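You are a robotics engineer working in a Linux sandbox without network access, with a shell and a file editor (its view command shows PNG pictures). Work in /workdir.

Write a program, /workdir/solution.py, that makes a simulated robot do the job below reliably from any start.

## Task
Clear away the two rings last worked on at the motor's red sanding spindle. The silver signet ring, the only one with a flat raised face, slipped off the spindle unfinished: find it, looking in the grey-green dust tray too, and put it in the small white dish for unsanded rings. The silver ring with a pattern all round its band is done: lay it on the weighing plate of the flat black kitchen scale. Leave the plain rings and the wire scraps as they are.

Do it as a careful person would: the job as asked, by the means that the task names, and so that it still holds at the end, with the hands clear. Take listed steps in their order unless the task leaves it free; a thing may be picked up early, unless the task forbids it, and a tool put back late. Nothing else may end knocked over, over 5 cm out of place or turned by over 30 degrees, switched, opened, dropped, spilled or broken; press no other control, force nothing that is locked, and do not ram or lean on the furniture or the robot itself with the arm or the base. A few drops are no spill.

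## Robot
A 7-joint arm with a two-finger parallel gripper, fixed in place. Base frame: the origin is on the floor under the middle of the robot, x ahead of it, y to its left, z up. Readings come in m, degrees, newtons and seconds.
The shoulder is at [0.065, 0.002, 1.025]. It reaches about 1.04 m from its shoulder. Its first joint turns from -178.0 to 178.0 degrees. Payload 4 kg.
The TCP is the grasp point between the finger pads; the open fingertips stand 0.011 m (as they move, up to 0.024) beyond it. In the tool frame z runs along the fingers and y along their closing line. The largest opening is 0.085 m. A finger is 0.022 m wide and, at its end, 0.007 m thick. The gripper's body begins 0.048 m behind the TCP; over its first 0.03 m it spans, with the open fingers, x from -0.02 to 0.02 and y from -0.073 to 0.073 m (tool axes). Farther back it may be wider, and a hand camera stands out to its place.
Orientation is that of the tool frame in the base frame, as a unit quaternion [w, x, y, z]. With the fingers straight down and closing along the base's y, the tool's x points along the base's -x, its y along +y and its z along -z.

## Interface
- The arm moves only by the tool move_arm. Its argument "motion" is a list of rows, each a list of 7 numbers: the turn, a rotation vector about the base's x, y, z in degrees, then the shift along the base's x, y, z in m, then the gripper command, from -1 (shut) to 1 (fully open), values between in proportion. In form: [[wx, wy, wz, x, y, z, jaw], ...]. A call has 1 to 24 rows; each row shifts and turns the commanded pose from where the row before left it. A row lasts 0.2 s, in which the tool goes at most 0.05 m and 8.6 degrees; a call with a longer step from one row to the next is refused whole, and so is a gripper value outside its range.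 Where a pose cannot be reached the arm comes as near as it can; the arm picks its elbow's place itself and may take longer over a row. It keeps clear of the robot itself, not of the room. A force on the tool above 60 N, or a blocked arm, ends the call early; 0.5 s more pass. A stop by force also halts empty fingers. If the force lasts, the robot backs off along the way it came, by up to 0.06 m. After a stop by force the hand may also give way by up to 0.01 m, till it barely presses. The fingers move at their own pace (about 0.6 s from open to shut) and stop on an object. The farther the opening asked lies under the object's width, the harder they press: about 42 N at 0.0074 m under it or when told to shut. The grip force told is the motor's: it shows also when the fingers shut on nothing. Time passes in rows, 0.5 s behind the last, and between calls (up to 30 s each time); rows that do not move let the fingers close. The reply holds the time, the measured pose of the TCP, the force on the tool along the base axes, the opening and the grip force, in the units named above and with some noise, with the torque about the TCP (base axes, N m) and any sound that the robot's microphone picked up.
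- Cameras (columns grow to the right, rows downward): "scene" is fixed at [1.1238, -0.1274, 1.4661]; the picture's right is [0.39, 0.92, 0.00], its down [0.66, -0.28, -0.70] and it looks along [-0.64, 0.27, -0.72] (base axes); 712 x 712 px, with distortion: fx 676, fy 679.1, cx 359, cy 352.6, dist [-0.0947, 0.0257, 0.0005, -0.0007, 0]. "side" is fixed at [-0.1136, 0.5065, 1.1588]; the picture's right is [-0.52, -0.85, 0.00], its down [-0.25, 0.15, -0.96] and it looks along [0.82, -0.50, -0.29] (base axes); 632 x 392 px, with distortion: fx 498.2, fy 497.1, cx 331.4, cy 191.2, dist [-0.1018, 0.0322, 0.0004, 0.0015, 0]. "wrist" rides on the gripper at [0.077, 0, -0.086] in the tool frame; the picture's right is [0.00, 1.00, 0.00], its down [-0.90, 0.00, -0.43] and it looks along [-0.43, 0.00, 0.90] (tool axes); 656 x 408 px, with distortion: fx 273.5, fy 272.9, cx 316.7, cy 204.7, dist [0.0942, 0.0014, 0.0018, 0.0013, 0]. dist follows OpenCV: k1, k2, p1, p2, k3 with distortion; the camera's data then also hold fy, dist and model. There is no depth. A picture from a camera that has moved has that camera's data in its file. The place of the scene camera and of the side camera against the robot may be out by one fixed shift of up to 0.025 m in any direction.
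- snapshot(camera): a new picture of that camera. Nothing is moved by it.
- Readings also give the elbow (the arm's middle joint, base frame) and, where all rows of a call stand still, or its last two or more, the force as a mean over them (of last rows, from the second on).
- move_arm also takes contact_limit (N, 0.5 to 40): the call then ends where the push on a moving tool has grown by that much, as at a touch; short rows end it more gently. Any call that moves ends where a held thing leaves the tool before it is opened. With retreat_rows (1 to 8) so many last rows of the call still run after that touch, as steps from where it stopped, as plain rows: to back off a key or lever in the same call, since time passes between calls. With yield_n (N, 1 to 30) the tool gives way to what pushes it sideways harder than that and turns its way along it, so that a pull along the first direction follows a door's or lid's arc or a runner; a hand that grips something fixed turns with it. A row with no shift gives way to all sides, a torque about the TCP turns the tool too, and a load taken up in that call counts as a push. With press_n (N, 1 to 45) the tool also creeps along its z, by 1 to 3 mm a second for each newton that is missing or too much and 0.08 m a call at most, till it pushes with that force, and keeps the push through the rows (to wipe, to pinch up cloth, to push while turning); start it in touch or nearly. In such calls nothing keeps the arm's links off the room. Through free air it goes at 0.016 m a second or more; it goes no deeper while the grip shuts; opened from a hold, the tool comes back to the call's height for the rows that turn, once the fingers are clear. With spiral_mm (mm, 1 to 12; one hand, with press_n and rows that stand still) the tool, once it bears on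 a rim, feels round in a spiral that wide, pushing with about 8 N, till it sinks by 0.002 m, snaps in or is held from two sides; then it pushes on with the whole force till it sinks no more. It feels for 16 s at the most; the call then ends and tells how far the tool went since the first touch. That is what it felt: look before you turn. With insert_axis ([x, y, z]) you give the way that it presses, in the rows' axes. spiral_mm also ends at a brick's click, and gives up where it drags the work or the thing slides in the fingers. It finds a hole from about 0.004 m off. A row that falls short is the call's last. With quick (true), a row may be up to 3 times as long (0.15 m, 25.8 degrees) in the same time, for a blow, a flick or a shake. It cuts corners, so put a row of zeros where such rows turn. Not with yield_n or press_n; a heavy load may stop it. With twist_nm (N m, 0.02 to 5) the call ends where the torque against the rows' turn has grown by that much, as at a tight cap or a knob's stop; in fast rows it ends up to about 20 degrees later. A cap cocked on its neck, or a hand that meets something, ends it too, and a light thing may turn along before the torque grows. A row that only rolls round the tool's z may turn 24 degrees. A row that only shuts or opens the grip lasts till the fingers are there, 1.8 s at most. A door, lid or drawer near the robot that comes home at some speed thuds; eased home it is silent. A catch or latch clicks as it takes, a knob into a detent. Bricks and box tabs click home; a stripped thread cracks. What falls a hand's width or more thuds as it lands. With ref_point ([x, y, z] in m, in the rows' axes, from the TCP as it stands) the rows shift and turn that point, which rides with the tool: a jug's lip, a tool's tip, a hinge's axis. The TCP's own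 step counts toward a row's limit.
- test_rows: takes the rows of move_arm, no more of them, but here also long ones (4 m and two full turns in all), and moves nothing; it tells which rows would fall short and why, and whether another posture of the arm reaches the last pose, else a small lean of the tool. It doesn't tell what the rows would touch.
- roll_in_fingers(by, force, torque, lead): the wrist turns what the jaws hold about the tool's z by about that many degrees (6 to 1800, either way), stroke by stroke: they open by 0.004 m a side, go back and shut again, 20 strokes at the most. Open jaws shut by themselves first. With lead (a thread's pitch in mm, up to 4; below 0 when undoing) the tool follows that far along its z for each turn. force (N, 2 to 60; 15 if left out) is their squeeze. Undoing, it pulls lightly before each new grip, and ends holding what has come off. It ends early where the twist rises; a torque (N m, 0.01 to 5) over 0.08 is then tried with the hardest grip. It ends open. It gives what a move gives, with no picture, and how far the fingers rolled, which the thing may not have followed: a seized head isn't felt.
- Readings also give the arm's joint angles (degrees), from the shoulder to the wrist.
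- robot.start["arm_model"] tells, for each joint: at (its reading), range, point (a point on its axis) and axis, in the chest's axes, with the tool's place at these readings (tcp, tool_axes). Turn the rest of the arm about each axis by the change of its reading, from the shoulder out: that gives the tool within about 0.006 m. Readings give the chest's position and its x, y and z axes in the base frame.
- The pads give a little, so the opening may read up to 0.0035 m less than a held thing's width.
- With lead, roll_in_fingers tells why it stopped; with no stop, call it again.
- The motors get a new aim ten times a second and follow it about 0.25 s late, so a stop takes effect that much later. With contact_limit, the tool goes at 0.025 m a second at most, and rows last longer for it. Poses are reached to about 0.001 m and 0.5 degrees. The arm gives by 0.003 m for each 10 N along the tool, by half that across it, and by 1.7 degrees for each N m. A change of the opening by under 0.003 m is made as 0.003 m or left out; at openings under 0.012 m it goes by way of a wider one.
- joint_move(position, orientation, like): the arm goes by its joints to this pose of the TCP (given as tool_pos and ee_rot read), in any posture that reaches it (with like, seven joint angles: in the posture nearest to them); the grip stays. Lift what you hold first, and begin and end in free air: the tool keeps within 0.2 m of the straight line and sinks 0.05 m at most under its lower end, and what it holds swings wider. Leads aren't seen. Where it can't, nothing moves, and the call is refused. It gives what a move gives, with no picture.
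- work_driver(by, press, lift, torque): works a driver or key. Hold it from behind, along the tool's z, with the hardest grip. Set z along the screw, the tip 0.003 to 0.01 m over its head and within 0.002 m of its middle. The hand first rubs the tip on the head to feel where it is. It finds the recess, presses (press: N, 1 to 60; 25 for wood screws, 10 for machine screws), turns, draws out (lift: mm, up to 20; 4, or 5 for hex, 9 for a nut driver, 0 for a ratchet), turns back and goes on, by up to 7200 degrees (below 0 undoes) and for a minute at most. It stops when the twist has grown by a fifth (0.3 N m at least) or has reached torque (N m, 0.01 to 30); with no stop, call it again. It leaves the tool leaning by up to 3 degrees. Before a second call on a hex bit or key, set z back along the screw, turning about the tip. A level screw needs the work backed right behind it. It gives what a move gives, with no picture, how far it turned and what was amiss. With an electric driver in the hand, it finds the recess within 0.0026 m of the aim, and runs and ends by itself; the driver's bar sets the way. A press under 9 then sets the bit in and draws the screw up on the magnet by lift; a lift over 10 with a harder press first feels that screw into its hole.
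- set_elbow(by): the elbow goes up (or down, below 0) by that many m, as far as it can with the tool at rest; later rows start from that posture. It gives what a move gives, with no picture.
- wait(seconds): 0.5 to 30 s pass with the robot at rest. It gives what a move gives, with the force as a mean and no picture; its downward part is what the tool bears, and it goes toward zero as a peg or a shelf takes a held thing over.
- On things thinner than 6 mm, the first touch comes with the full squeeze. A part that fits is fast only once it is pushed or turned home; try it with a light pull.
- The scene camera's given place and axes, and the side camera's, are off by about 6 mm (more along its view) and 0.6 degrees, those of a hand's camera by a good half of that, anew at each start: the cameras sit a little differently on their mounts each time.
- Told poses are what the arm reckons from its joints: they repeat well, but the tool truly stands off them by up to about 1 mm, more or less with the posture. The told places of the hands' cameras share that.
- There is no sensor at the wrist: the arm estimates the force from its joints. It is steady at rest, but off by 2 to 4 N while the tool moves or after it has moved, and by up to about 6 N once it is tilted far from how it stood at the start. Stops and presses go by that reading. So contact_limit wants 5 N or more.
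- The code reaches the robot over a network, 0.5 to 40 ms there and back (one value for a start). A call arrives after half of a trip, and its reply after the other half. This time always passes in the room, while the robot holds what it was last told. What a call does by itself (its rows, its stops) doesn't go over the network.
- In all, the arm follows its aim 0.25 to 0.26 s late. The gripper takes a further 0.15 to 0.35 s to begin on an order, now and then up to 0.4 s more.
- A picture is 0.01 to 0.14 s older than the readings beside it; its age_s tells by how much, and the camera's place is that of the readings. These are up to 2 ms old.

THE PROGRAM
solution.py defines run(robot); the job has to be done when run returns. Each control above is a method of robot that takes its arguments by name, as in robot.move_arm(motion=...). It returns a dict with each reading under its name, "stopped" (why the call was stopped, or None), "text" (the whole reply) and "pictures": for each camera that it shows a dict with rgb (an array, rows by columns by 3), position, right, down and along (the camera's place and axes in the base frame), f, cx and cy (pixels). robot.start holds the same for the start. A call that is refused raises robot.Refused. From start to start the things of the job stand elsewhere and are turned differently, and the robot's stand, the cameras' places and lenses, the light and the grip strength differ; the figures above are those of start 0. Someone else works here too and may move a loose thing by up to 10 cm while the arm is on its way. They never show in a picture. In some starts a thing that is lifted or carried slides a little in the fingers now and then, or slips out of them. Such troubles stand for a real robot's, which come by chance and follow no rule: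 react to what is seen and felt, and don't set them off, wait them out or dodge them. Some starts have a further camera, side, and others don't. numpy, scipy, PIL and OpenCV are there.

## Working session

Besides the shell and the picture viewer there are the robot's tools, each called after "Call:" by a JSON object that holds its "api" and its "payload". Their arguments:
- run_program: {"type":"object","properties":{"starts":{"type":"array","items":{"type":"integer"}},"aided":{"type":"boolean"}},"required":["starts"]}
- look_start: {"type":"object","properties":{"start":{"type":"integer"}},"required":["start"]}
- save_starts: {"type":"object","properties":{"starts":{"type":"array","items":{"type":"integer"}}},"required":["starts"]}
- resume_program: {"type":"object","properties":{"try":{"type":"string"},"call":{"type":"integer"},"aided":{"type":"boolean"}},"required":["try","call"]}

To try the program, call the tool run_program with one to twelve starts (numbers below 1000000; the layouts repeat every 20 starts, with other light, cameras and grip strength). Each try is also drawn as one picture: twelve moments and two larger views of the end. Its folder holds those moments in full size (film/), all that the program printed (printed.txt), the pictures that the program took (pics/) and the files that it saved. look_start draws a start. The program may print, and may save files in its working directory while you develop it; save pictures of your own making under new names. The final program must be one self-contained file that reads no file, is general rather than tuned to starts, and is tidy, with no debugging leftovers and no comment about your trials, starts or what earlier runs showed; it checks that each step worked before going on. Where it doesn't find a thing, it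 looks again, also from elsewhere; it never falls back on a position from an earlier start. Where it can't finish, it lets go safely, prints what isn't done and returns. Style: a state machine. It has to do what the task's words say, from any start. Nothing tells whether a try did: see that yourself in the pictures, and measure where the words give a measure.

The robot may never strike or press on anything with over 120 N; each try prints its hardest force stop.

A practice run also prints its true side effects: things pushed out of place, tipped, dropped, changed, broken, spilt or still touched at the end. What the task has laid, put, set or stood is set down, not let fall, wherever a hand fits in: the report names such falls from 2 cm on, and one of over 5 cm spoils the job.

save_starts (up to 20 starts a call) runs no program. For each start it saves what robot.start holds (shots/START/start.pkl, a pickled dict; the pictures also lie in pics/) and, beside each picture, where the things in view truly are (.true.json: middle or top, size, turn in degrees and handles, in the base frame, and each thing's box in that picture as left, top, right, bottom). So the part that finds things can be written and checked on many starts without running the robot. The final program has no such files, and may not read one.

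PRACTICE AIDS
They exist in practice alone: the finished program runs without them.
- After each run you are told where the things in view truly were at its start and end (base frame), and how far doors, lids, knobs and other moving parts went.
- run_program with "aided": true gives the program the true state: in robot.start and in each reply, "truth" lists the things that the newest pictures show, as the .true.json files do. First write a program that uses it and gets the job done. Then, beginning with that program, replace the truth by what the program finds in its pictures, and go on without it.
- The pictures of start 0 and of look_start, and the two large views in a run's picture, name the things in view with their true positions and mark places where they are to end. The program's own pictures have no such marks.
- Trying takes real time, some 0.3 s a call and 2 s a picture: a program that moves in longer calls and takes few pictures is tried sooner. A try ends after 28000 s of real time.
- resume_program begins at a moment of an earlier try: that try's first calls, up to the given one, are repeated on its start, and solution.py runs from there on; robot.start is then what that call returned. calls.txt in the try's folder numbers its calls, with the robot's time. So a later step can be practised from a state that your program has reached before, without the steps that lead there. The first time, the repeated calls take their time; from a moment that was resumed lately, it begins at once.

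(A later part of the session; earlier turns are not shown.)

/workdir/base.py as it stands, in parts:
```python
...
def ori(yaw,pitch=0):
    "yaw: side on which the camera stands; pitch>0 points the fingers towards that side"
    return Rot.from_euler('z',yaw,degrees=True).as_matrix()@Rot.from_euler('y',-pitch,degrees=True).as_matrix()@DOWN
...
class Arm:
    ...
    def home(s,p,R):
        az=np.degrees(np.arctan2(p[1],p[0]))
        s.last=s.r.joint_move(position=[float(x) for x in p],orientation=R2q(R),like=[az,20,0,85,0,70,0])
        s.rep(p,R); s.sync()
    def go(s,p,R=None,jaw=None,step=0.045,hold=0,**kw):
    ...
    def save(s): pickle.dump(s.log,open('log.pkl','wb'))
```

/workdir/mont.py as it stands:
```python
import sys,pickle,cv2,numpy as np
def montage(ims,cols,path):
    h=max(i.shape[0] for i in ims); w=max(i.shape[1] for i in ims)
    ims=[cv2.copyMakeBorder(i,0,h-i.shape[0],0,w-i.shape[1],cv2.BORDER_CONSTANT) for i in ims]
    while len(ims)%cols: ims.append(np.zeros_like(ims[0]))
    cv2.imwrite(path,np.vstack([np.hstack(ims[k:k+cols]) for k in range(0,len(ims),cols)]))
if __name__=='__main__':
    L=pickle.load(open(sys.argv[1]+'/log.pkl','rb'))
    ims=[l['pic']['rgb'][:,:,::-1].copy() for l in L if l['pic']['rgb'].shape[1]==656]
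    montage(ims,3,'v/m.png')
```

View /workdir/v/m.png

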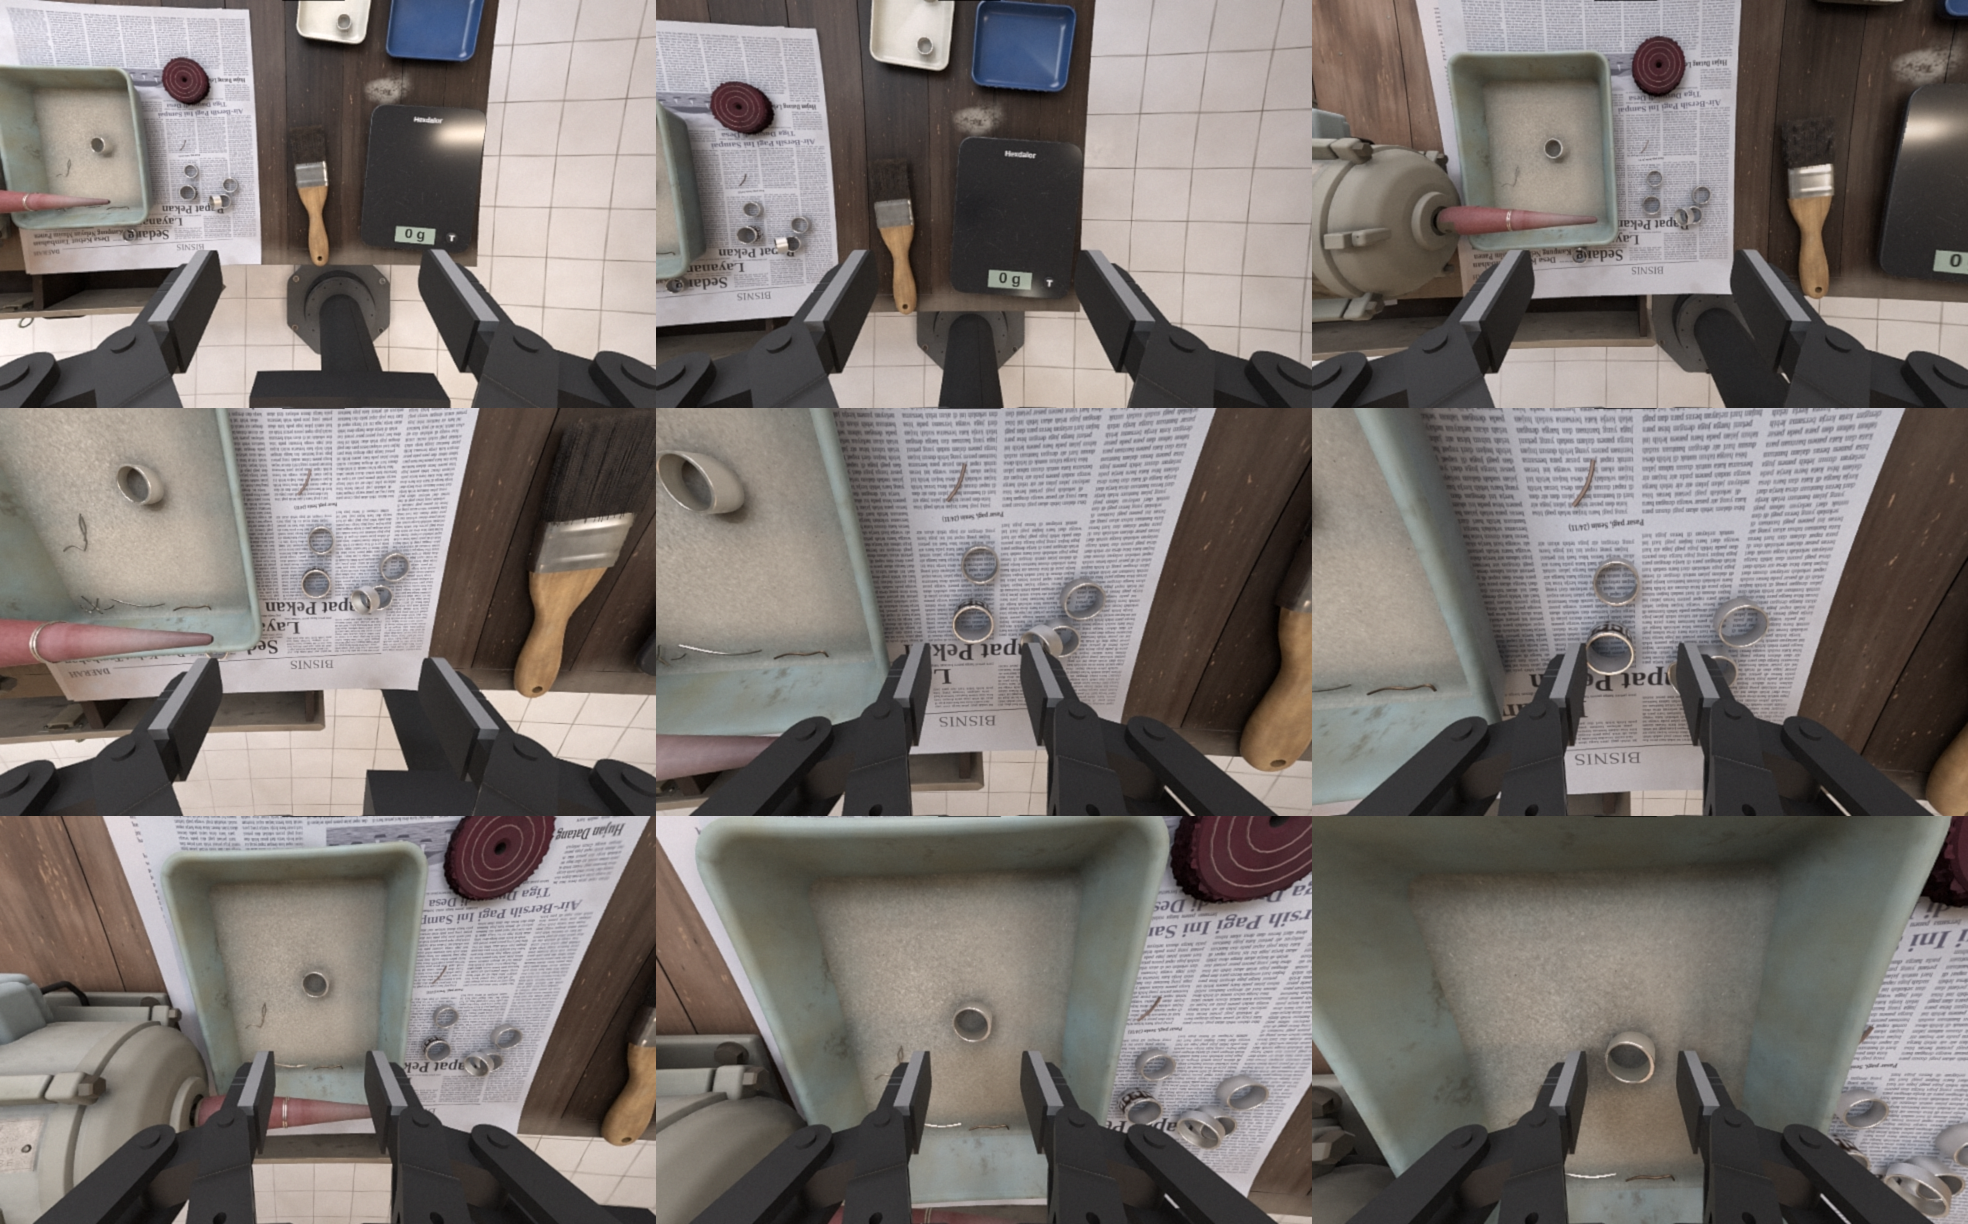

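```bash
cd /workdir; cat > cam.py <<'E'
import numpy as np,cv2
def proj(pic,P):
    P=np.asarray(P,float)-pic['position']
    x=P@pic['right'];y=P@pic['down'];z=P@pic['along']
    x=x/z;y=y/z;r2=x*x+y*y;k1,k2,p1,p2,k3=pic['dist']
    g=1+k1*r2+k2*r2*r2
    return np.stack([pic['f']*(x*g+2*p1*x*y+p2*(r2+2*x*x))+pic['cx'],pic['fy']*(y*g+p1*(r2+2*y*y)+2*p2*x*y)+pic['cy']],-1)
E
python3 - <<'E'
import pickle,cv2,numpy as np
from cam import *
from mont import montage
ims=[]
for run,sg,pt in(('runs/003_start0',[0.589,0.42,0.77],[0.52,0.3,0.767]),('runs/003_start1',[0.489,0.37,0.77],[0.38,0.248,0.767])):
    L=[l for l in pickle.load(open(run+'/log.pkl','rb')) if l['pic']['rgb'].shape[1]==656]
    for P,idx in((sg,[2,3,4,6,7,8]),(pt,[2,3,4,5,7,8])):
        for i in idx:
            p=L[i]['pic'];u=proj(p,P); d=(np.array(P)-p['position'])@p['along']; h=0.028/d*273
            s=300/(2*h)
            M=np.array([[s,0,150-s*u[0]],[0,s,150-s*u[1]]])
            ims.append(cv2.warpAffine(p['rgb'][:,:,::-1],M,(300,300),flags=cv2.INTER_CUBIC))
montage(ims,6,'v/m.png')
E
```

```text
(no output)
```

View /workdir/v/m.png

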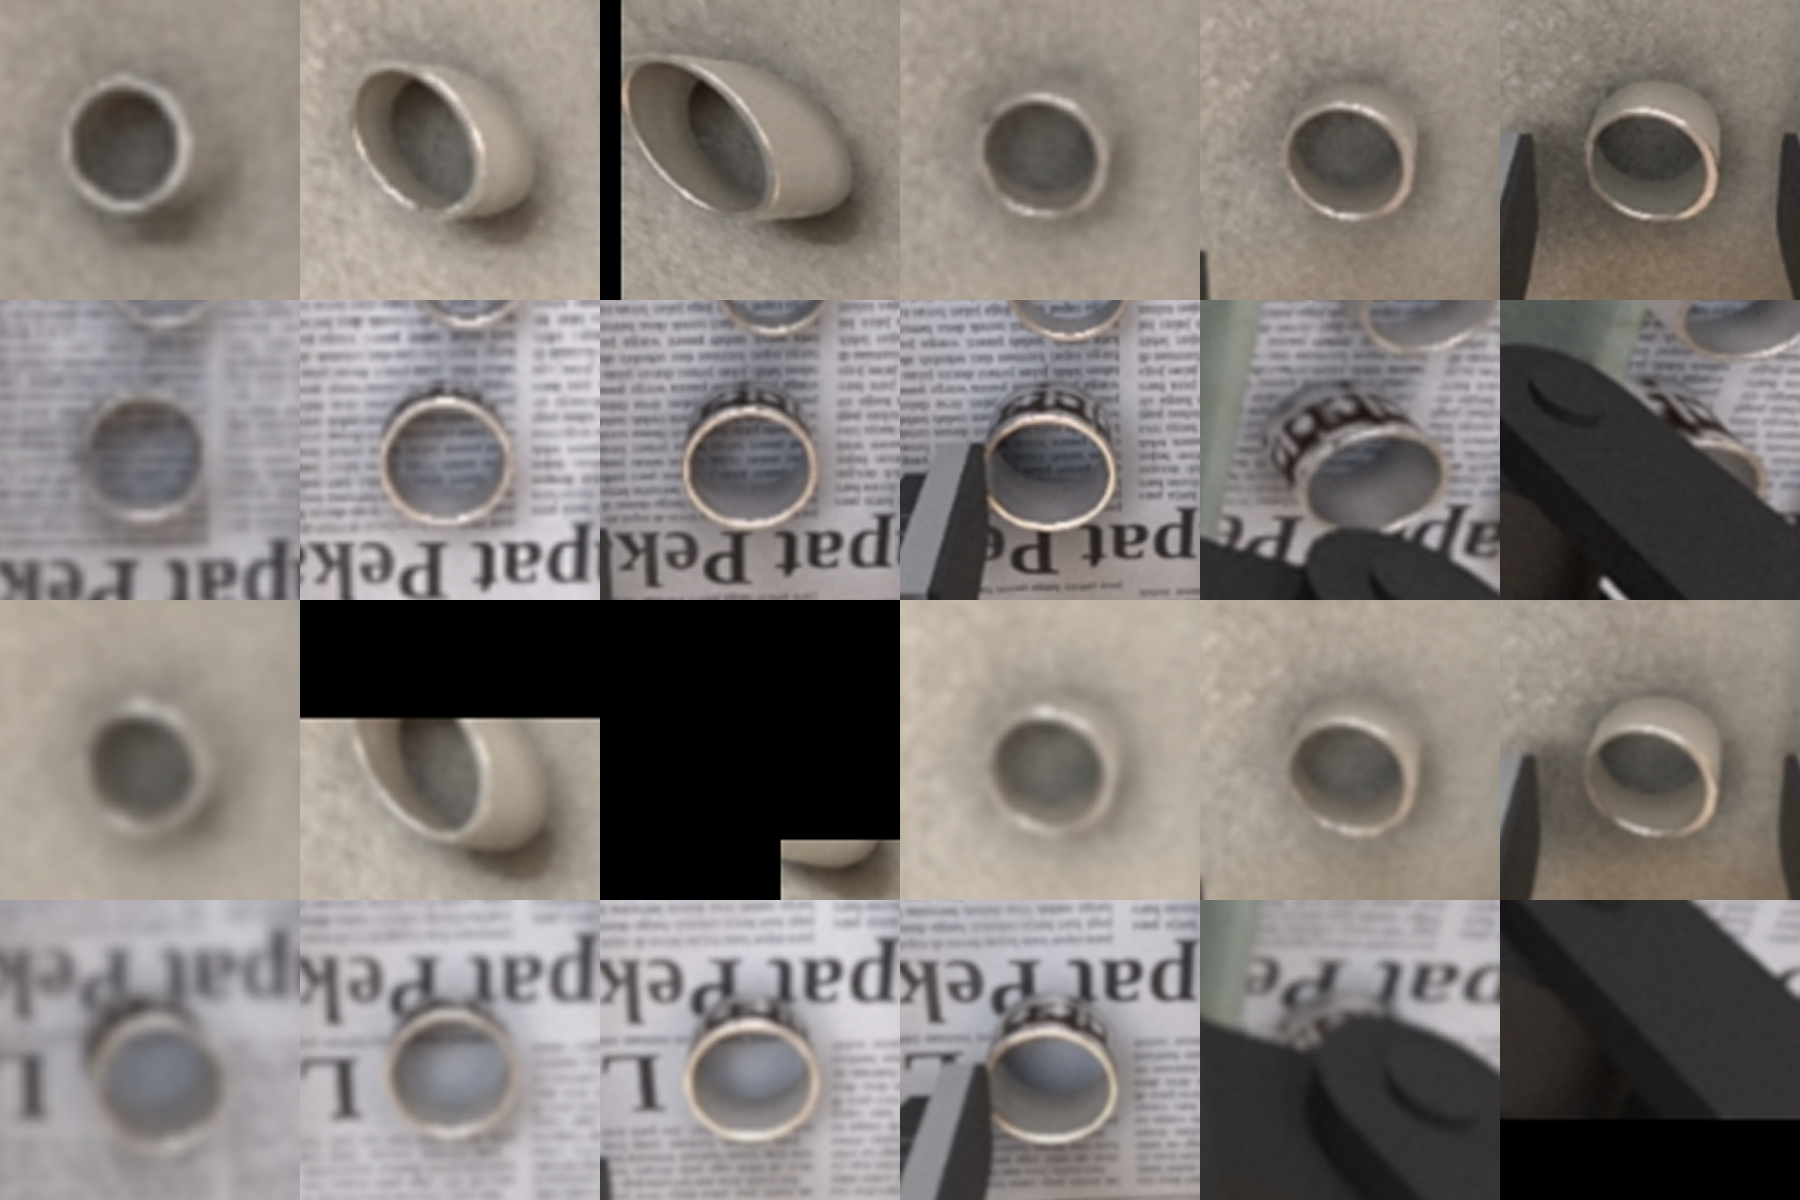

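```bash
cd /workdir; sed -i 's/^        print(.go.,np.round(p,4)/        s.note("go",np.round(p,4)/' base.py
cat >> base.py <<'E'
    def note(s,*a):
        with open('notes.txt','a') as f: print(*a,file=f)
E
cat > exp2.py <<'E'
def run(robot):
    a=Arm(robot); K={}
    def upd(tr):
        for t in tr or []:
            n=t['name']; c=t.get('centre',t.get('top'))
            if any(w in n for w in('signet','patterned','casting dish','scale pan','dust tray','mop','brush','dish for')):
                if n in K and np.linalg.norm(np.array(K[n].get('centre',K[n].get('top')))-c)>0.004 and c[2]<0.783:
                    print('  t=%.1f'%a.last['time_s'],'tcp',np.round(a.p,2),n[6:24],K[n].get('centre'),'->',c,t.get('tilt'))
                K[n]=t
    def snap(tag):
        a.snap(tag); upd(a.log[-1]['truth'])
    def get(w): 
        t=[t for n,t in K.items() if w in n][0]; return np.array(t.get('centre',t.get('top')))
    upd(robot.start['truth'])
    a.home([0.55,0.15,1.1],ori(0,20)); snap('h')
    for ring,goal,top in(('signet','casting dish',0.764),('patterned','scale pan',0.778)):
        for attempt in range(3):
            for k in range(3):
                p=get(ring); yaw=0 if ring=='signet' else 15
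                a.go([p[0],p[1],0.90],ori(yaw),jaw=-0.1,hold=2); snap(ring+'_above')
                if np.linalg.norm(get(ring)-p)>0.003: continue
                a.go([p[0],p[1],0.82],hold=2); snap(ring+'_near')
                if np.linalg.norm(get(ring)-p)>0.003: a.go([p[0],p[1],0.90]); continue
                break
            zg=p[2]+0.0195
            a.go([p[0],p[1],zg],contact_limit=8); snap(ring+'_low')
            a.go(a.p,jaw=-1,hold=2); snap(ring+'_shut'); w=a.last['grip_width']; f=a.last['grip_force']
            a.go([p[0],p[1],0.86]); snap(ring+'_lift')
            g=get(goal)
            a.go([g[0],g[1],0.86],ori(0)); snap(ring+'_over'); st=a.last['stopped']
            print(ring,'w',w,f,'then',a.last['grip_width'],st)
            if a.last['grip_width']<0.01:
                a.go([a.p[0],a.p[1],1.0],ori(0,10),hold=2); snap('lost'); a.snap('lost','scene'); upd(a.log[-1]['truth']); continue
            g=get(goal)
            a.go([g[0],g[1],top+0.04]); a.go([g[0],g[1],top+0.02],contact_limit=6); a.note('touch',a.last['tool_pos'],a.last['stopped'])
            a.go(a.p,jaw=-0.2,hold=2); snap(ring+'_open')
            a.go([g[0],g[1],0.90],hold=2); snap(ring+'_done')
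            break
    a.save()
E
cat base.py exp2.py > solution.py
```

```text
(no output)
```

Call:
{"api": "run_program", "payload": {"starts": [2,3,4,5,6,7], "aided": true}}

```text
start 2: the program ran to its end; ended at 59 s after 65 calls; force stops 1, the hardest at 60 N; side effects: none; picture: runs/004_start2/film.png
truly, at the start (base frame, m): large polished silver signet ring middle [0.539, 0.32, 0.77], turned -90.0 degrees; casting dish middle [0.693, 0.006, 0.769], turned 70.0 degrees; large patterned polished silver ring middle [0.471, 0.214, 0.767], turned -47.0 degrees; kitchen scale pan top [0.508, -0.161, 0.778], turned -94.0 degrees; kitchen scale tare button middle [0.4, -0.209, 0.779], slid to -0.0 (shut 0.0, open 0.002); kitchen scale middle [0.49, -0.16, 0.769], turned -94.0 degrees; dish for sanded rings middle [0.715, -0.165, 0.769], turned -95.0 degrees; paint brush middle [0.465, 0.005, 0.768], turned 6.0 degrees; small narrow plain cast silver ring middle [0.697, -0.031, 0.768], turned -51.0 degrees; large wide plain cast silver ring middle [0.718, 0.031, 0.769], turned 83.0 degrees
truly, at the end (base frame, m): large polished silver signet ring middle [0.692, 0.005, 0.77], turned -90.0 degrees; casting dish middle [0.693, 0.006, 0.769], turned 70.0 degrees; large patterned polished silver ring middle [0.471, 0.214, 0.767], turned -47.0 degrees; kitchen scale pan top [0.508, -0.161, 0.778], turned -94.0 degrees; kitchen scale middle [0.49, -0.16, 0.769], turned -94.0 degrees; kitchen scale tare button middle [0.4, -0.209, 0.779], slid to -0.0 (shut 0.0, open 0.002); paint brush middle [0.465, 0.005, 0.768], turned 6.0 degrees; dish for sanded rings middle [0.715, -0.165, 0.769], turned -95.0 degrees; small narrow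 plain cast silver ring middle [0.697, -0.031, 0.768], turned -51.0 degrees; large wide plain cast silver ring middle [0.718, 0.031, 0.769], turned 83.0 degrees; mid-size wide plain cast silver ring middle [0.482, 0.137, 0.765], turned -90.0 degrees; mid-size wide plain polished silver ring middle [0.456, 0.147, 0.766], turned 147.0 degrees; mid-size wide plain polished silver ring middle [0.455, 0.159, 0.772], turned -166.0 degrees; small narrow plain cast silver ring middle [0.503, 0.196, 0.765], turned -90.0 degrees; brown wire scrap middle [0.543, 0.209, 0.762], turned -90.0 degrees; red polishing mop middle [0.635, 0.194, 0.769], turned -90.0 degrees
truly, parts that move: kitchen scale tare button slides from 0 (shut) to 2 (open) mm: -0 at the start, -0 to -0 on the way, -0 at the end; sanding spindle turns from 0 (shut) to 360 (open) degrees: 0 at the start, -0.5 to 0 on the way, -0.5 at the end
signet w 0.0244 44.0 then 0.0241 None
  t=20.2 tcp [0.69 0.01 0.79] polished silver si [0.693, 0.006, 0.839] -> [0.692, 0.005, 0.77] 7
patterned w 0.0 35.2 then 0.0 None
patterned w 0.0 35.0 then 0.0 None
patterned w 0.0 35.5 then 0.0 None

start 3: the program ran to its end; ended at 41 s after 38 calls; force stops 0; side effects: none; picture: runs/004_start3/film.png
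truly, at the start (base frame, m): large polished silver signet ring middle [0.539, 0.37, 0.77], turned -90.0 degrees; casting dish middle [0.754, 0.053, 0.769], turned -154.0 degrees; large patterned polished silver ring middle [0.439, 0.252, 0.767], turned 54.0 degrees; kitchen scale pan top [0.508, -0.111, 0.778], turned -94.0 degrees; kitchen scale middle [0.49, -0.11, 0.769], turned -94.0 degrees; kitchen scale tare button middle [0.4, -0.159, 0.779], slid to -0.0 (shut 0.0, open 0.002); paint brush middle [0.465, 0.055, 0.768], turned 6.0 degrees; dish for sanded rings middle [0.715, -0.115, 0.769], turned -95.0 degrees; mid-size wide plain cast silver ring middle [0.482, 0.187, 0.765], turned -90.0 degrees; mid-size wide plain polished silver ring middle [0.456, 0.196, 0.766], turned 147.0 degrees; large wide plain cast silver ring middle [0.719, 0.052, 0.769], turned -141.0 degrees; mid-size wide plain polished silver ring middle [0.455, 0.209, 0.772], turned -167.0 degrees
truly, at the end (base frame, m): large polished silver signet ring middle [0.754, 0.053, 0.77], turned -90.0 degrees; casting dish middle [0.754, 0.053, 0.769], turned -154.0 degrees; large patterned polished silver ring middle [0.51, -0.112, 0.785], turned 35.0 degrees; kitchen scale pan top [0.508, -0.111, 0.778], turned -94.0 degrees; kitchen scale middle [0.49, -0.11, 0.769], turned -94.0 degrees; kitchen scale tare button middle [0.4, -0.159, 0.779], slid to -0.0 (shut 0.0, open 0.002); paint brush middle [0.465, 0.055, 0.768], turned 6.0 degrees; dish for sanded rings middle [0.715, -0.115, 0.769], turned -95.0 degrees; large wide plain cast silver ring middle [0.719, 0.052, 0.769], turned -141.0 degrees; mid-size wide plain cast silver ring middle [0.482, 0.187, 0.765], turned -90.0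 degrees; mid-size wide plain polished silver ring middle [0.456, 0.196, 0.766], turned 147.0 degrees; mid-size wide plain polished silver ring middle [0.455, 0.209, 0.772], turned -167.0 degrees; small narrow plain cast silver ring middle [0.777, 0.083, 0.768], turned 85.0 degrees; small narrow plain cast silver ring middle [0.503, 0.246, 0.765], turned -90.0 degrees; red polishing mop middle [0.635, 0.244, 0.769], turned -90.0 degrees
truly, parts that move: kitchen scale tare button slides from 0 (shut) to 2 (open) mm: -0 at the start, -0 to -0 on the way, -0 at the end; sanding spindle turns from 0 (shut) to 360 (open) degrees: 0 at the start, 0 to 0 on the way, 0 at the end
signet w 0.0248 28.5 then 0.0244 None
  t=21.9 tcp [0.75 0.05 0.79] polished silver si [0.754, 0.054, 0.84] -> [0.754, 0.053, 0.77] 7
patterned w 0.0237 29.0 then 0.0237 None

start 4: the program ran to its end; ended at 40 s after 38 calls; force stops 0; side effects: none; picture: runs/004_start4/film.png
truly, at the start (base frame, m): large polished silver signet ring middle [0.539, 0.37, 0.77], turned -90.0 degrees; casting dish middle [0.774, 0.055, 0.769], turned -13.0 degrees; large patterned polished silver ring middle [0.451, 0.251, 0.767], turned 104.0 degrees; kitchen scale pan top [0.508, -0.111, 0.778], turned -94.0 degrees; kitchen scale tare button middle [0.4, -0.159, 0.779], slid to -0.0 (shut 0.0, open 0.002); kitchen scale middle [0.49, -0.11, 0.769], turned -94.0 degrees; dish for sanded rings middle [0.715, -0.115, 0.769], turned -95.0 degrees; paint brush middle [0.465, 0.055, 0.768], turned 6.0 degrees
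truly, at the end (base frame, m): large polished silver signet ring middle [0.774, 0.055, 0.77], turned -90.0 degrees; casting dish middle [0.775, 0.055, 0.769], turned -13.0 degrees; large patterned polished silver ring middle [0.508, -0.111, 0.785], turned 89.0 degrees; kitchen scale pan top [0.508, -0.111, 0.778], turned -94.0 degrees; kitchen scale middle [0.49, -0.11, 0.769], turned -94.0 degrees; kitchen scale tare button middle [0.4, -0.159, 0.779], slid to -0.0 (shut 0.0, open 0.002); paint brush middle [0.465, 0.055, 0.768], turned 6.0 degrees; dish for sanded rings middle [0.715, -0.115, 0.769], turned -95.0 degrees; small narrow plain cast silver ring middle [0.738, 0.046, 0.768], turned -134.0 degrees; mid-size wide plain cast silver ring middle [0.482, 0.187, 0.765], turned -90.0 degrees; mid-size wide plain polished silver ring middle [0.456, 0.197, 0.766], turned 147.0 degrees; mid-size wide plain polished silver ring middle [0.455, 0.209, 0.772], turned -167.0 degrees; large wide plain cast silver ring middle [0.802, 0.033, 0.769], turned 0.0 degrees; small narrow plain cast silver ring middle [0.503, 0.246, 0.765], turned -90.0 degrees; red polishing mop middle [0.635, 0.244, 0.769], turned -90.0 degrees
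truly, parts that move: kitchen scale tare button slides from 0 (shut) to 2 (open) mm: -0 at the start, -0 to -0 on the way, -0 at the end; sanding spindle turns from 0 (shut) to 360 (open) degrees: 0 at the start, 0 to 0 on the way, 0 at the end
signet w 0.0244 28.0 then 0.0244 None
  t=21.2 tcp [0.77 0.05 0.79] polished silver si [0.775, 0.055, 0.841] -> [0.774, 0.055, 0.77] 7
patterned w 0.024 27.6 then 0.024 None

start 5: the program ran to its end; ended at 40 s after 38 calls; force stops 0; side effects: none; picture: runs/004_start5/film.png
truly, at the start (base frame, m): large polished silver signet ring middle [0.539, 0.32, 0.77], turned -90.0 degrees; casting dish middle [0.761, -0.002, 0.769], turned 33.0 degrees; large patterned polished silver ring middle [0.457, 0.206, 0.767], turned -130.0 degrees; kitchen scale pan top [0.508, -0.161, 0.778], turned -94.0 degrees; kitchen scale tare button middle [0.4, -0.209, 0.779], slid to -0.0 (shut 0.0, open 0.002); kitchen scale middle [0.49, -0.16, 0.769], turned -94.0 degrees; paint brush middle [0.465, 0.005, 0.768], turned 6.0 degrees
truly, at the end (base frame, m): large polished silver signet ring middle [0.761, -0.002, 0.77], turned -90.0 degrees; casting dish middle [0.761, -0.002, 0.769], turned 33.0 degrees; large patterned polished silver ring middle [0.508, -0.162, 0.785], turned -145.0 degrees; kitchen scale pan top [0.508, -0.161, 0.778], turned -94.0 degrees; kitchen scale middle [0.49, -0.16, 0.769], turned -94.0 degrees; kitchen scale tare button middle [0.4, -0.209, 0.779], slid to -0.0 (shut 0.0, open 0.002); paint brush middle [0.465, 0.005, 0.768], turned 6.0 degrees; dish for sanded rings middle [0.715, -0.165, 0.769], turned -95.0 degrees; small narrow plain cast silver ring middle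 [0.742, -0.035, 0.768], turned -88.0 degrees; mid-size wide plain cast silver ring middle [0.482, 0.137, 0.765], turned -90.0 degrees; mid-size wide plain polished silver ring middle [0.456, 0.146, 0.766], turned 147.0 degrees; mid-size wide plain polished silver ring middle [0.455, 0.159, 0.772], turned -167.0 degrees; large wide plain cast silver ring middle [0.797, 0.002, 0.769], turned 46.0 degrees; small narrow plain cast silver ring middle [0.503, 0.196, 0.765], turned -90.0 degrees; red polishing mop middle [0.635, 0.194, 0.769], turned -90.0 degrees
truly, parts that move: kitchen scale tare button slides from 0 (shut) to 2 (open) mm: -0 at the start, -0 to -0 on the way, -0 at the end; sanding spindle turns from 0 (shut) to 360 (open) degrees: 0 at the start, 0 to 0 on the way, 0 at the end
signet w 0.0244 37.1 then 0.0244 None
  t=21.3 tcp [ 0.76 -0.    0.79] polished silver si [0.762, -0.003, 0.84] -> [0.761, -0.002, 0.77] 7
patterned w 0.0236 36.7 then 0.0236 None

start 6: the program ran to its end; ended at 41 s after 38 calls; force stops 0; side effects: none; picture: runs/004_start6/film.png
truly, at the start (base frame, m): large polished silver signet ring middle [0.489, 0.37, 0.77], turned -90.0 degrees; casting dish middle [0.722, 0.068, 0.769], turned -83.0 degrees; large patterned polished silver ring middle [0.394, 0.255, 0.767], turned 7.0 degrees; kitchen scale pan top [0.458, -0.111, 0.778], turned -94.0 degrees; mid-size wide plain polished silver ring middle [0.405, 0.209, 0.772], turned -167.0 degrees; mid-size wide plain cast silver ring middle [0.432, 0.187, 0.765], turned -90.0 degrees; mid-size wide plain polished silver ring middle [0.406, 0.196, 0.766], turned 147.0 degrees; small narrow plain cast silver ring middle [0.453, 0.246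, 0.765], turned -90.0 degrees; paint brush middle [0.415, 0.055, 0.768], turned 6.0 degrees; brown wire scrap middle [0.493, 0.259, 0.762], turned -90.0 degrees; sanding spindle middle [0.411, 0.418, 0.845], turned to 0.0 degrees (shut 0.0, open 360.0); red polishing mop middle [0.585, 0.244, 0.769], turned -90.0 degrees; upper newspaper sheet middle [0.49, 0.318, 0.761], its own corners [[0.293, 0.485, 0.761], [0.302, 0.141, 0.765], [0.687, 0.15, 0.764], [0.678, 0.495, 0.766]], 100% lying open; lower newspaper sheet middle [0.492, 0.34, 0.76], its own corners [[0.295, 0.491, 0.76], [0.32, 0.162, 0.76], [0.688, 0.189, 0.761], [0.664, 0.518, 0.761]], 100% lying open; brown wire scrap middle [0.395, 0.357, 0.765], turned -90.0 degrees; small narrow plain cast silver ring middle [0.352, 0.342, 0.764], turned -90.0 degrees
truly, at the end (base frame, m): large polished silver signet ring middle [0.722, 0.068, 0.77], turned -89.0 degrees; casting dish middle [0.722, 0.068, 0.769], turned -83.0 degrees; large patterned polished silver ring middle [0.458, -0.112, 0.785], turned -8.0 degrees; kitchen scale pan top [0.458, -0.111, 0.778], turned -94.0 degrees; kitchen scale middle [0.44, -0.11, 0.769], turned -94.0 degrees; kitchen scale tare button middle [0.35, -0.159, 0.779], slid to -0.0 (shut 0.0, open 0.002); paint brush middle [0.415, 0.055, 0.768], turned 6.0 degrees; dish for sanded rings middle [0.665, -0.115, 0.769], turned -95.0 degrees; large wide plain cast silver ring middle [0.71, 0.032, 0.769], turned -70.0 degrees; mid-size wide plain cast silver ring middle [0.432, 0.187, 0.765], turned -90.0 degrees; mid-size wide plain polished silver ring middle [0.406, 0.196, 0.766], turned 147.0 degrees; small narrow plain cast silver ring middle [0.702, 0.099, 0.768],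 turned 156.0 degrees; mid-size wide plain polished silver ring middle [0.405, 0.209, 0.772], turned -167.0 degrees; small narrow plain cast silver ring middle [0.453, 0.246, 0.765], turned -90.0 degrees; brown wire scrap middle [0.493, 0.259, 0.762], turned -90.0 degrees; red polishing mop middle [0.585, 0.244, 0.769], turned -90.0 degrees
truly, parts that move: sanding spindle turns from 0 (shut) to 360 (open) degrees: 0 at the start, 0 to 0 on the way, 0 at the end; kitchen scale tare button slides from 0 (shut) to 2 (open) mm: -0 at the start, -0 to -0 on the way, -0 at the end
signet w 0.0248 19.5 then 0.0248 None
  t=22.8 tcp [0.72 0.07 0.79] polished silver si [0.722, 0.068, 0.84] -> [0.722, 0.068, 0.77] 7
patterned w 0.0237 19.3 then 0.0237 None

start 7: the program ran to its end; ended at 40 s after 38 calls; force stops 0; side effects: none; picture: runs/004_start7/film.png
truly, at the start (base frame, m): large polished silver signet ring middle [0.539, 0.32, 0.77], turned -90.0 degrees; casting dish middle [0.69, -0.028, 0.769], turned -175.0 degrees; large patterned polished silver ring middle [0.455, 0.198, 0.767], turned 61.0 degrees; kitchen scale pan top [0.508, -0.161, 0.778], turned -94.0 degrees; sanding spindle middle [0.461, 0.368, 0.845], turned to 0.0 degrees (shut 0.0, open 360.0); small narrow plain cast silver ring middle [0.402, 0.292, 0.764], turned -90.0 degrees; brown wire scrap middle [0.445, 0.307, 0.765], turned -90.0 degrees; mid-size wide plain polished silver ring middle [0.455, 0.159, 0.772], turned -167.0 degrees; wire scrap middle [0.45, 0.348, 0.765], turned -90.0 degrees; mid-size wide plain polished silver ring middle [0.456, 0.147, 0.766], turned 147.0 degrees; small narrow plain cast silver ring middle [0.503, 0.196,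 0.765], turned -90.0 degrees; wire scrap middle [0.448, 0.385, 0.765], turned -90.0 degrees; mid-size wide plain cast silver ring middle [0.482, 0.137, 0.765], turned -90.0 degrees; dust tray middle [0.529, 0.329, 0.783], turned -87.0 degrees; wire scrap middle [0.505, 0.378, 0.765], turned -90.0 degrees; upper newspaper sheet middle [0.54, 0.268, 0.761], its own corners [[0.343, 0.435, 0.761], [0.352, 0.091, 0.765], [0.737, 0.1, 0.764], [0.728, 0.445, 0.766]], 100% lying open
truly, at the end (base frame, m): large polished silver signet ring middle [0.69, -0.029, 0.77], turned -90.0 degrees; casting dish middle [0.69, -0.028, 0.769], turned -175.0 degrees; large patterned polished silver ring middle [0.509, -0.161, 0.785], turned 46.0 degrees; kitchen scale pan top [0.508, -0.161, 0.778], turned -94.0 degrees; kitchen scale middle [0.49, -0.16, 0.769], turned -94.0 degrees; kitchen scale tare button middle [0.4, -0.209, 0.779], slid to -0.0 (shut 0.0, open 0.002); paint brush middle [0.465, 0.005, 0.768], turned 6.0 degrees; large wide plain cast silver ring middle [0.657, -0.016, 0.769], turned -162.0 degrees; dish for sanded rings middle [0.715, -0.165, 0.769], turned -95.0 degrees; small narrow plain cast silver ring middle [0.722, -0.008, 0.768], turned 64.0 degrees; mid-size wide plain cast silver ring middle [0.482, 0.137, 0.765], turned -90.0 degrees; mid-size wide plain polished silver ring middle [0.456, 0.146, 0.766], turned 147.0 degrees; mid-size wide plain polished silver ring middle [0.455, 0.158, 0.773], turned -166.0 degrees; small narrow plain cast silver ring middle [0.503, 0.196, 0.765], turned -90.0 degrees; red polishing mop middle [0.635, 0.194, 0.769], turned -90.0 degrees
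truly, parts that move: sanding spindle turns from 0 (shut) to 360 (open) degrees: 0 at the start, 0 to 0 on the way, 0 at the end; kitchen scale tare button slides from 0 (shut) to 2 (open) mm: -0 at the start, -0 to -0 on the way, -0 at the end
signet w 0.0248 41.4 then 0.0248 None
  t=22.8 tcp [ 0.69 -0.03  0.79] polished silver si [0.69, -0.029, 0.84] -> [0.69, -0.029, 0.77] 7
patterned w 0.024 40.8 then 0.024 None
```

```bash
cd /workdir; sed -n 9,30p runs/004_start2/notes.txt | cut -c1-230; echo; sed -n 1,40p runs/004_start3/notes.txt | cut -c1-230; python3 - <<'E'
import pickle,cv2
from mont import montage
L=pickle.load(open('runs/004_start2/log.pkl','rb'))
print([l['tag'] for l in L])
montage([l['pic']['rgb'][:,:,::-1].copy() for l in L[3:12]],3,'v/m.png')
E
```

```text
go [0.693 0.006 0.784] err [0.7 0.1 6.5] rot 0.2 stopped in row 1: the force on the tool changed by as much as was asked; the commanded pose now lies on the row's line, as far along as the tool got 18.7 [4.1, 57.8, 8.6, 60.7, -8.3
touch [0.6937, 0.0061, 0.7905] stopped in row 1: the force on the tool changed by as much as was asked; the commanded pose now lies on the row's line, as far along as the tool got
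go [0.6937 0.0061 0.7905] err [-0.1  0.   0. ] rot 0.0 None 20.2 [4.1, 57.8, 8.6, 60.7, -8.3, 62.0, 4.3] [-1.2, -0.2, 2.0] 0.0339 []
go [0.693 0.006 0.9  ] err [-0.8  0.3  0.3] rot 0.0 None 21.7 [4.0, 51.0, 8.9, 53.8, -7.2, 75.5, 3.4] [-1.7, -1.4, 0.9] 0.0339 []
go [0.471 0.214 0.9  ] err [-0.4  0.   0. ] rot 0.24 None 24.0 [30.1, 29.4, 3.8, 96.0, -2.0, 54.8, -10.5] [-1.2, -0.9, 1.3] 0.038 []
go [0.471 0.214 0.82 ] err [ 1.5 -0.8  2.4] rot 0.33 None 25.4 [29.0, 36.4, 2.9, 100.9, -2.8, 42.5, -9.7] [1.4, -3.6, 5.8] 0.0377 []
go [0.471  0.214  0.7865] err [ 2.  -1.  25.4] rot 0.48 stopped in row 1: the force on the tool changed by as much as was asked; the commanded pose now lies on the row's line, as far along as the tool got 26.6 [28.9, 37.6, 2.9, 10
go [0.473  0.213  0.8119] err [-2.4  1.2  0.3] rot 0.74 None 28.3 [29.7, 37.4, 3.2, 101.5, -2.5, 41.0, -10.2] [0.9, -0.1, 1.6] 0.0 []
go [0.471 0.214 0.86 ] err [-2.2  1.   1.2] rot 0.67 None 29.2 [30.0, 32.4, 3.4, 99.3, -2.1, 48.1, -10.7] [-0.1, -0.6, 1.0] 0.0 []
go [ 0.508 -0.161  0.86 ] err [-2.5  0.1 -0.4] rot 0.53 None 31.5 [-15.1, 34.0, 7.3, 96.7, -5.1, 49.8, 24.9] [-1.1, 0.1, 1.4] 0.0 []
go [ 0.508 -0.161  1.   ] err [-2.1  0.7  0.8] rot 0.75 None 33.2 [-17.2, 18.2, 6.5, 94.1, -6.4, 58.7, 26.6] [-1.5, -1.1, 0.9] 0.0 []
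go [0.471 0.214 0.9  ] err [-2.1  1.   0.3] rot 0.59 None 36.0 [25.0, 29.7, -4.1, 95.5, 2.8, 55.3, -15.0] [0.5, -1.7, 1.6] 0.038 []
go [0.471 0.214 0.82 ] err [-3.3  0.6  5.4] rot 1.0 stopped in row 4: the force on the tool passed its limit at 60 N (the readings are from after the stop); the commanded pose is now the measured one 37.2 [25.2, 36.5, -3.8, 100.3,
go [0.471  0.214  0.7865] err [-3.3  0.6 38.8] rot 0.32 stopped in row 1: the force on the tool changed by as much as was asked; the commanded pose now lies on the row's line, as far along as the tool got 38.2 [25.0, 36.3, -3.9, 1
go [0.4677 0.2146 0.8253] err [-0.1  0.   0. ] rot 0.0 None 39.9 [25.0, 36.3, -3.9, 100.7, 3.5, 43.5, -14.9] [-0.1, -1.4, 1.3] 0.0 []
go [0.471 0.214 0.86 ] err [-0.1 -0.5  0. ] rot 0.11 None 40.8 [24.5, 33.2, -4.2, 98.3, 3.1, 49.0, -14.3] [-0.7, -0.3, 1.0] 0.0 []
go [ 0.508 -0.161  0.86 ] err [0.5 0.8 0.8] rot 0.26 None 43.9 [-19.1, 34.2, 0.9, 95.9, -0.4, 50.1, 20.1] [-1.1, -1.0, 1.4] 0.0 []
go [ 0.508 -0.161  1.   ] err [ 0.7  0.2 -0.9] rot 0.37 None 46.3 [-22.7, 18.8, -0.7, 93.5, -3.7, 58.4, 23.6] [-0.8, -0.3, 2.2] 0.0 []
go [0.471 0.214 0.9  ] err [ 0.2 -0.2 -0.5] rot 0.35 None 49.1 [21.1, 30.1, -9.6, 95.5, 6.2, 55.0, -18.0] [0.3, -0.7, 1.4] 0.038 []
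go [0.471 0.214 0.82 ] err [ 1.4 -0.6  2.5] rot 0.41 None 50.4 [21.3, 37.0, -8.6, 100.6, 7.3, 42.7, -18.8] [-0.8, -2.7, 7.3] 0.038 []
go [0.471  0.214  0.7865] err [ 1.5 -0.1 36.4] rot 0.57 stopped in row 1: the force on the tool changed by as much as was asked; the commanded pose now lies on the row's line, as far along as the tool got 51.4 [21.4, 36.9, -8.5, 1
go [0.4725 0.2139 0.8229] err [-0.8 -0.4 -0.9] rot 0.67 None 53.1 [22.0, 37.1, -8.2, 100.4, 7.6, 43.1, -19.4] [0.2, -1.3, 1.1] 0.0 []

go [0.55 0.15 1.1 ] err [ 0.5 -0.2 -0.2] rot 0.04 None 7.7 [33.0, 13.8, 15.7, 84.3, 2.8, 63.3, -19.2] [1.6, -2.5, 1.0] 0.0853 []
go [0.539 0.37  0.9  ] err [-0.4  0.3  0.2] rot 0.16 None 10.0 [42.4, 47.0, 10.3, 62.1, -7.9, 71.5, -32.9] [-0.2, -0.1, -0.4] 0.0384 []
go [0.539 0.37  0.82 ] err [-0.8  0.4  0.4] rot 0.16 None 11.3 [42.3, 51.9, 9.5, 67.8, -8.5, 60.9, -32.3] [1.6, -1.0, 0.8] 0.0384 []
go [0.539  0.37   0.7895] err [-0.7  0.4  0.2] rot 0.16 None 13.1 [42.1, 54.3, 9.2, 69.0, -8.8, 57.4, -32.0] [0.3, -0.4, -0.2] 0.0384 []
go [0.539  0.37   0.7895] err [-0.7  0.4  0.5] rot 0.16 None 14.6 [42.1, 54.3, 9.2, 69.0, -8.8, 57.4, -32.1] [0.3, -0.3, 0.3] 0.0248 []
go [0.539 0.37  0.86 ] err [-0.5  0.7  1.4] rot 0.2 None 15.5 [42.2, 49.2, 9.6, 65.2, -7.8, 66.1, -32.8] [1.1, 0.1, -0.3] 0.0244 []
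go [0.754 0.053 0.86 ] err [-0.6  0.5 -0.1] rot 0.16 None 17.8 [6.2, 65.4, 8.3, 30.2, -7.6, 84.8, -2.0] [2.0, 0.4, -0.5] 0.0244 []
go [0.754 0.053 0.804] err [-0.3  1.  -0.1] rot 0.2 None 18.8 [6.5, 67.6, 8.1, 35.6, -7.6, 77.1, -1.8] [0.8, 0.1, 1.4] 0.0239 []
go [0.754 0.053 0.784] err [0.3 1.2 7.4] rot 0.16 stopped in row 1: the force on the tool changed by as much as was asked; the commanded pose now lies on the row's line, as far along as the tool got 20.4 [6.5, 68.5, 8.0, 35.9, -7.
touch [0.7543, 0.0542, 0.7914] stopped in row 1: the force on the tool changed by as much as was asked; the commanded pose now lies on the row's line, as far along as the tool got
go [0.7543 0.0542 0.7914] err [-0.6 -0.8 -0.2] rot 0.0 None 21.9 [6.5, 68.3, 8.0, 36.3, -7.6, 75.7, -1.7] [0.3, -0.5, -0.2] 0.034 []
go [0.754 0.053 0.9  ] err [-0.8 -0.3  0.1] rot 0.11 None 23.4 [5.8, 64.6, 8.0, 24.5, -7.2, 91.0, -2.5] [1.6, 0.7, 0.6] 0.034 []
go [0.439 0.252 0.9  ] err [-0.9 -0.4  0. ] rot 0.35 None 26.3 [34.9, 28.3, 2.4, 98.0, -1.8, 53.6, -16.8] [0.9, -0.1, 0.8] 0.0379 []
go [0.439 0.252 0.82 ] err [-0.8 -0.7 -0.4] rot 0.37 None 27.6 [34.5, 35.8, 1.9, 103.0, -2.2, 41.1, -16.4] [2.5, -0.1, 1.0] 0.0379 []
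go [0.439  0.252  0.7865] err [-0.8 -0.8 -0.5] rot 0.37 None 29.5 [34.3, 39.5, 1.7, 104.3, -2.4, 36.1, -16.2] [0.8, -0.2, 1.4] 0.0379 []
go [0.439  0.252  0.7865] err [-0.8 -0.8 -0.5] rot 0.37 None 31.2 [34.3, 39.5, 1.7, 104.3, -2.4, 36.1, -16.2] [0.8, -0.3, 1.4] 0.0237 []
go [0.439 0.252 0.86 ] err [-0.5 -0.3  0.2] rot 0.37 None 32.3 [34.6, 31.8, 2.0, 100.7, -1.9, 47.4, -16.8] [1.6, -0.5, -0.6] 0.0237 []
go [ 0.508 -0.111  0.86 ] err [-0.3  0.8 -0.1] rot 0.16 None 35.4 [-8.4, 32.6, 8.2, 99.5, -5.8, 48.3, 19.4] [1.2, -0.7, 0.9] 0.0237 []
go [ 0.508 -0.111  0.818] err [ 0.8 -0.5 -0.3] rot 0.11 None 36.8 [-9.2, 36.8, 7.4, 101.5, -6.6, 42.0, 20.1] [1.1, 0.0, -0.3] 0.0237 []
go [ 0.508 -0.111  0.798] err [ 0.7 -0.6  4.1] rot 0.11 stopped in row 1: the force on the tool changed by as much as was asked; the commanded pose now lies on the row's line, as far along as the tool got 38.3 [-9.4, 38.5, 7.1, 10
touch [0.5087, -0.1116, 0.8021] stopped in row 1: the force on the tool changed by as much as was asked; the commanded pose now lies on the row's line, as far along as the tool got
go [ 0.5087 -0.1116  0.8021] err [0. 0. 0.] rot 0.0 None 39.9 [-9.4, 38.5, 7.1, 102.1, -6.9, 39.7, 20.4] [0.3, -0.1, 1.0] 0.0336 []
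go [ 0.508 -0.111  0.9  ] err [-0.5  0.4 -0.3] rot 0.11 None 41.4 [-8.4, 29.1, 8.3, 96.6, -4.9, 54.5, 18.6] [0.8, -0.5, 0.9] 0.0336 []
['h', 'signet_above', 'signet_near', 'signet_low', 'signet_shut', 'signet_lift', 'signet_over', 'signet_open', 'signet_done', 'patterned_above', 'patterned_near', 'patterned_low', 'patterned_shut', 'patterned_lift', 'patterned_over', 'lost', 'lost', 'patterned_above', 'patterned_near', 'patterned_low', 'patterned_shut', 'patterned_lift', 'patterned_over', 'lost', 'lost', 'patterned_above', 'patterned_near', 'patterned_low', 'patterned_shut', 'patterned_lift', 'patterned_over', 'lost', 'lost']
```

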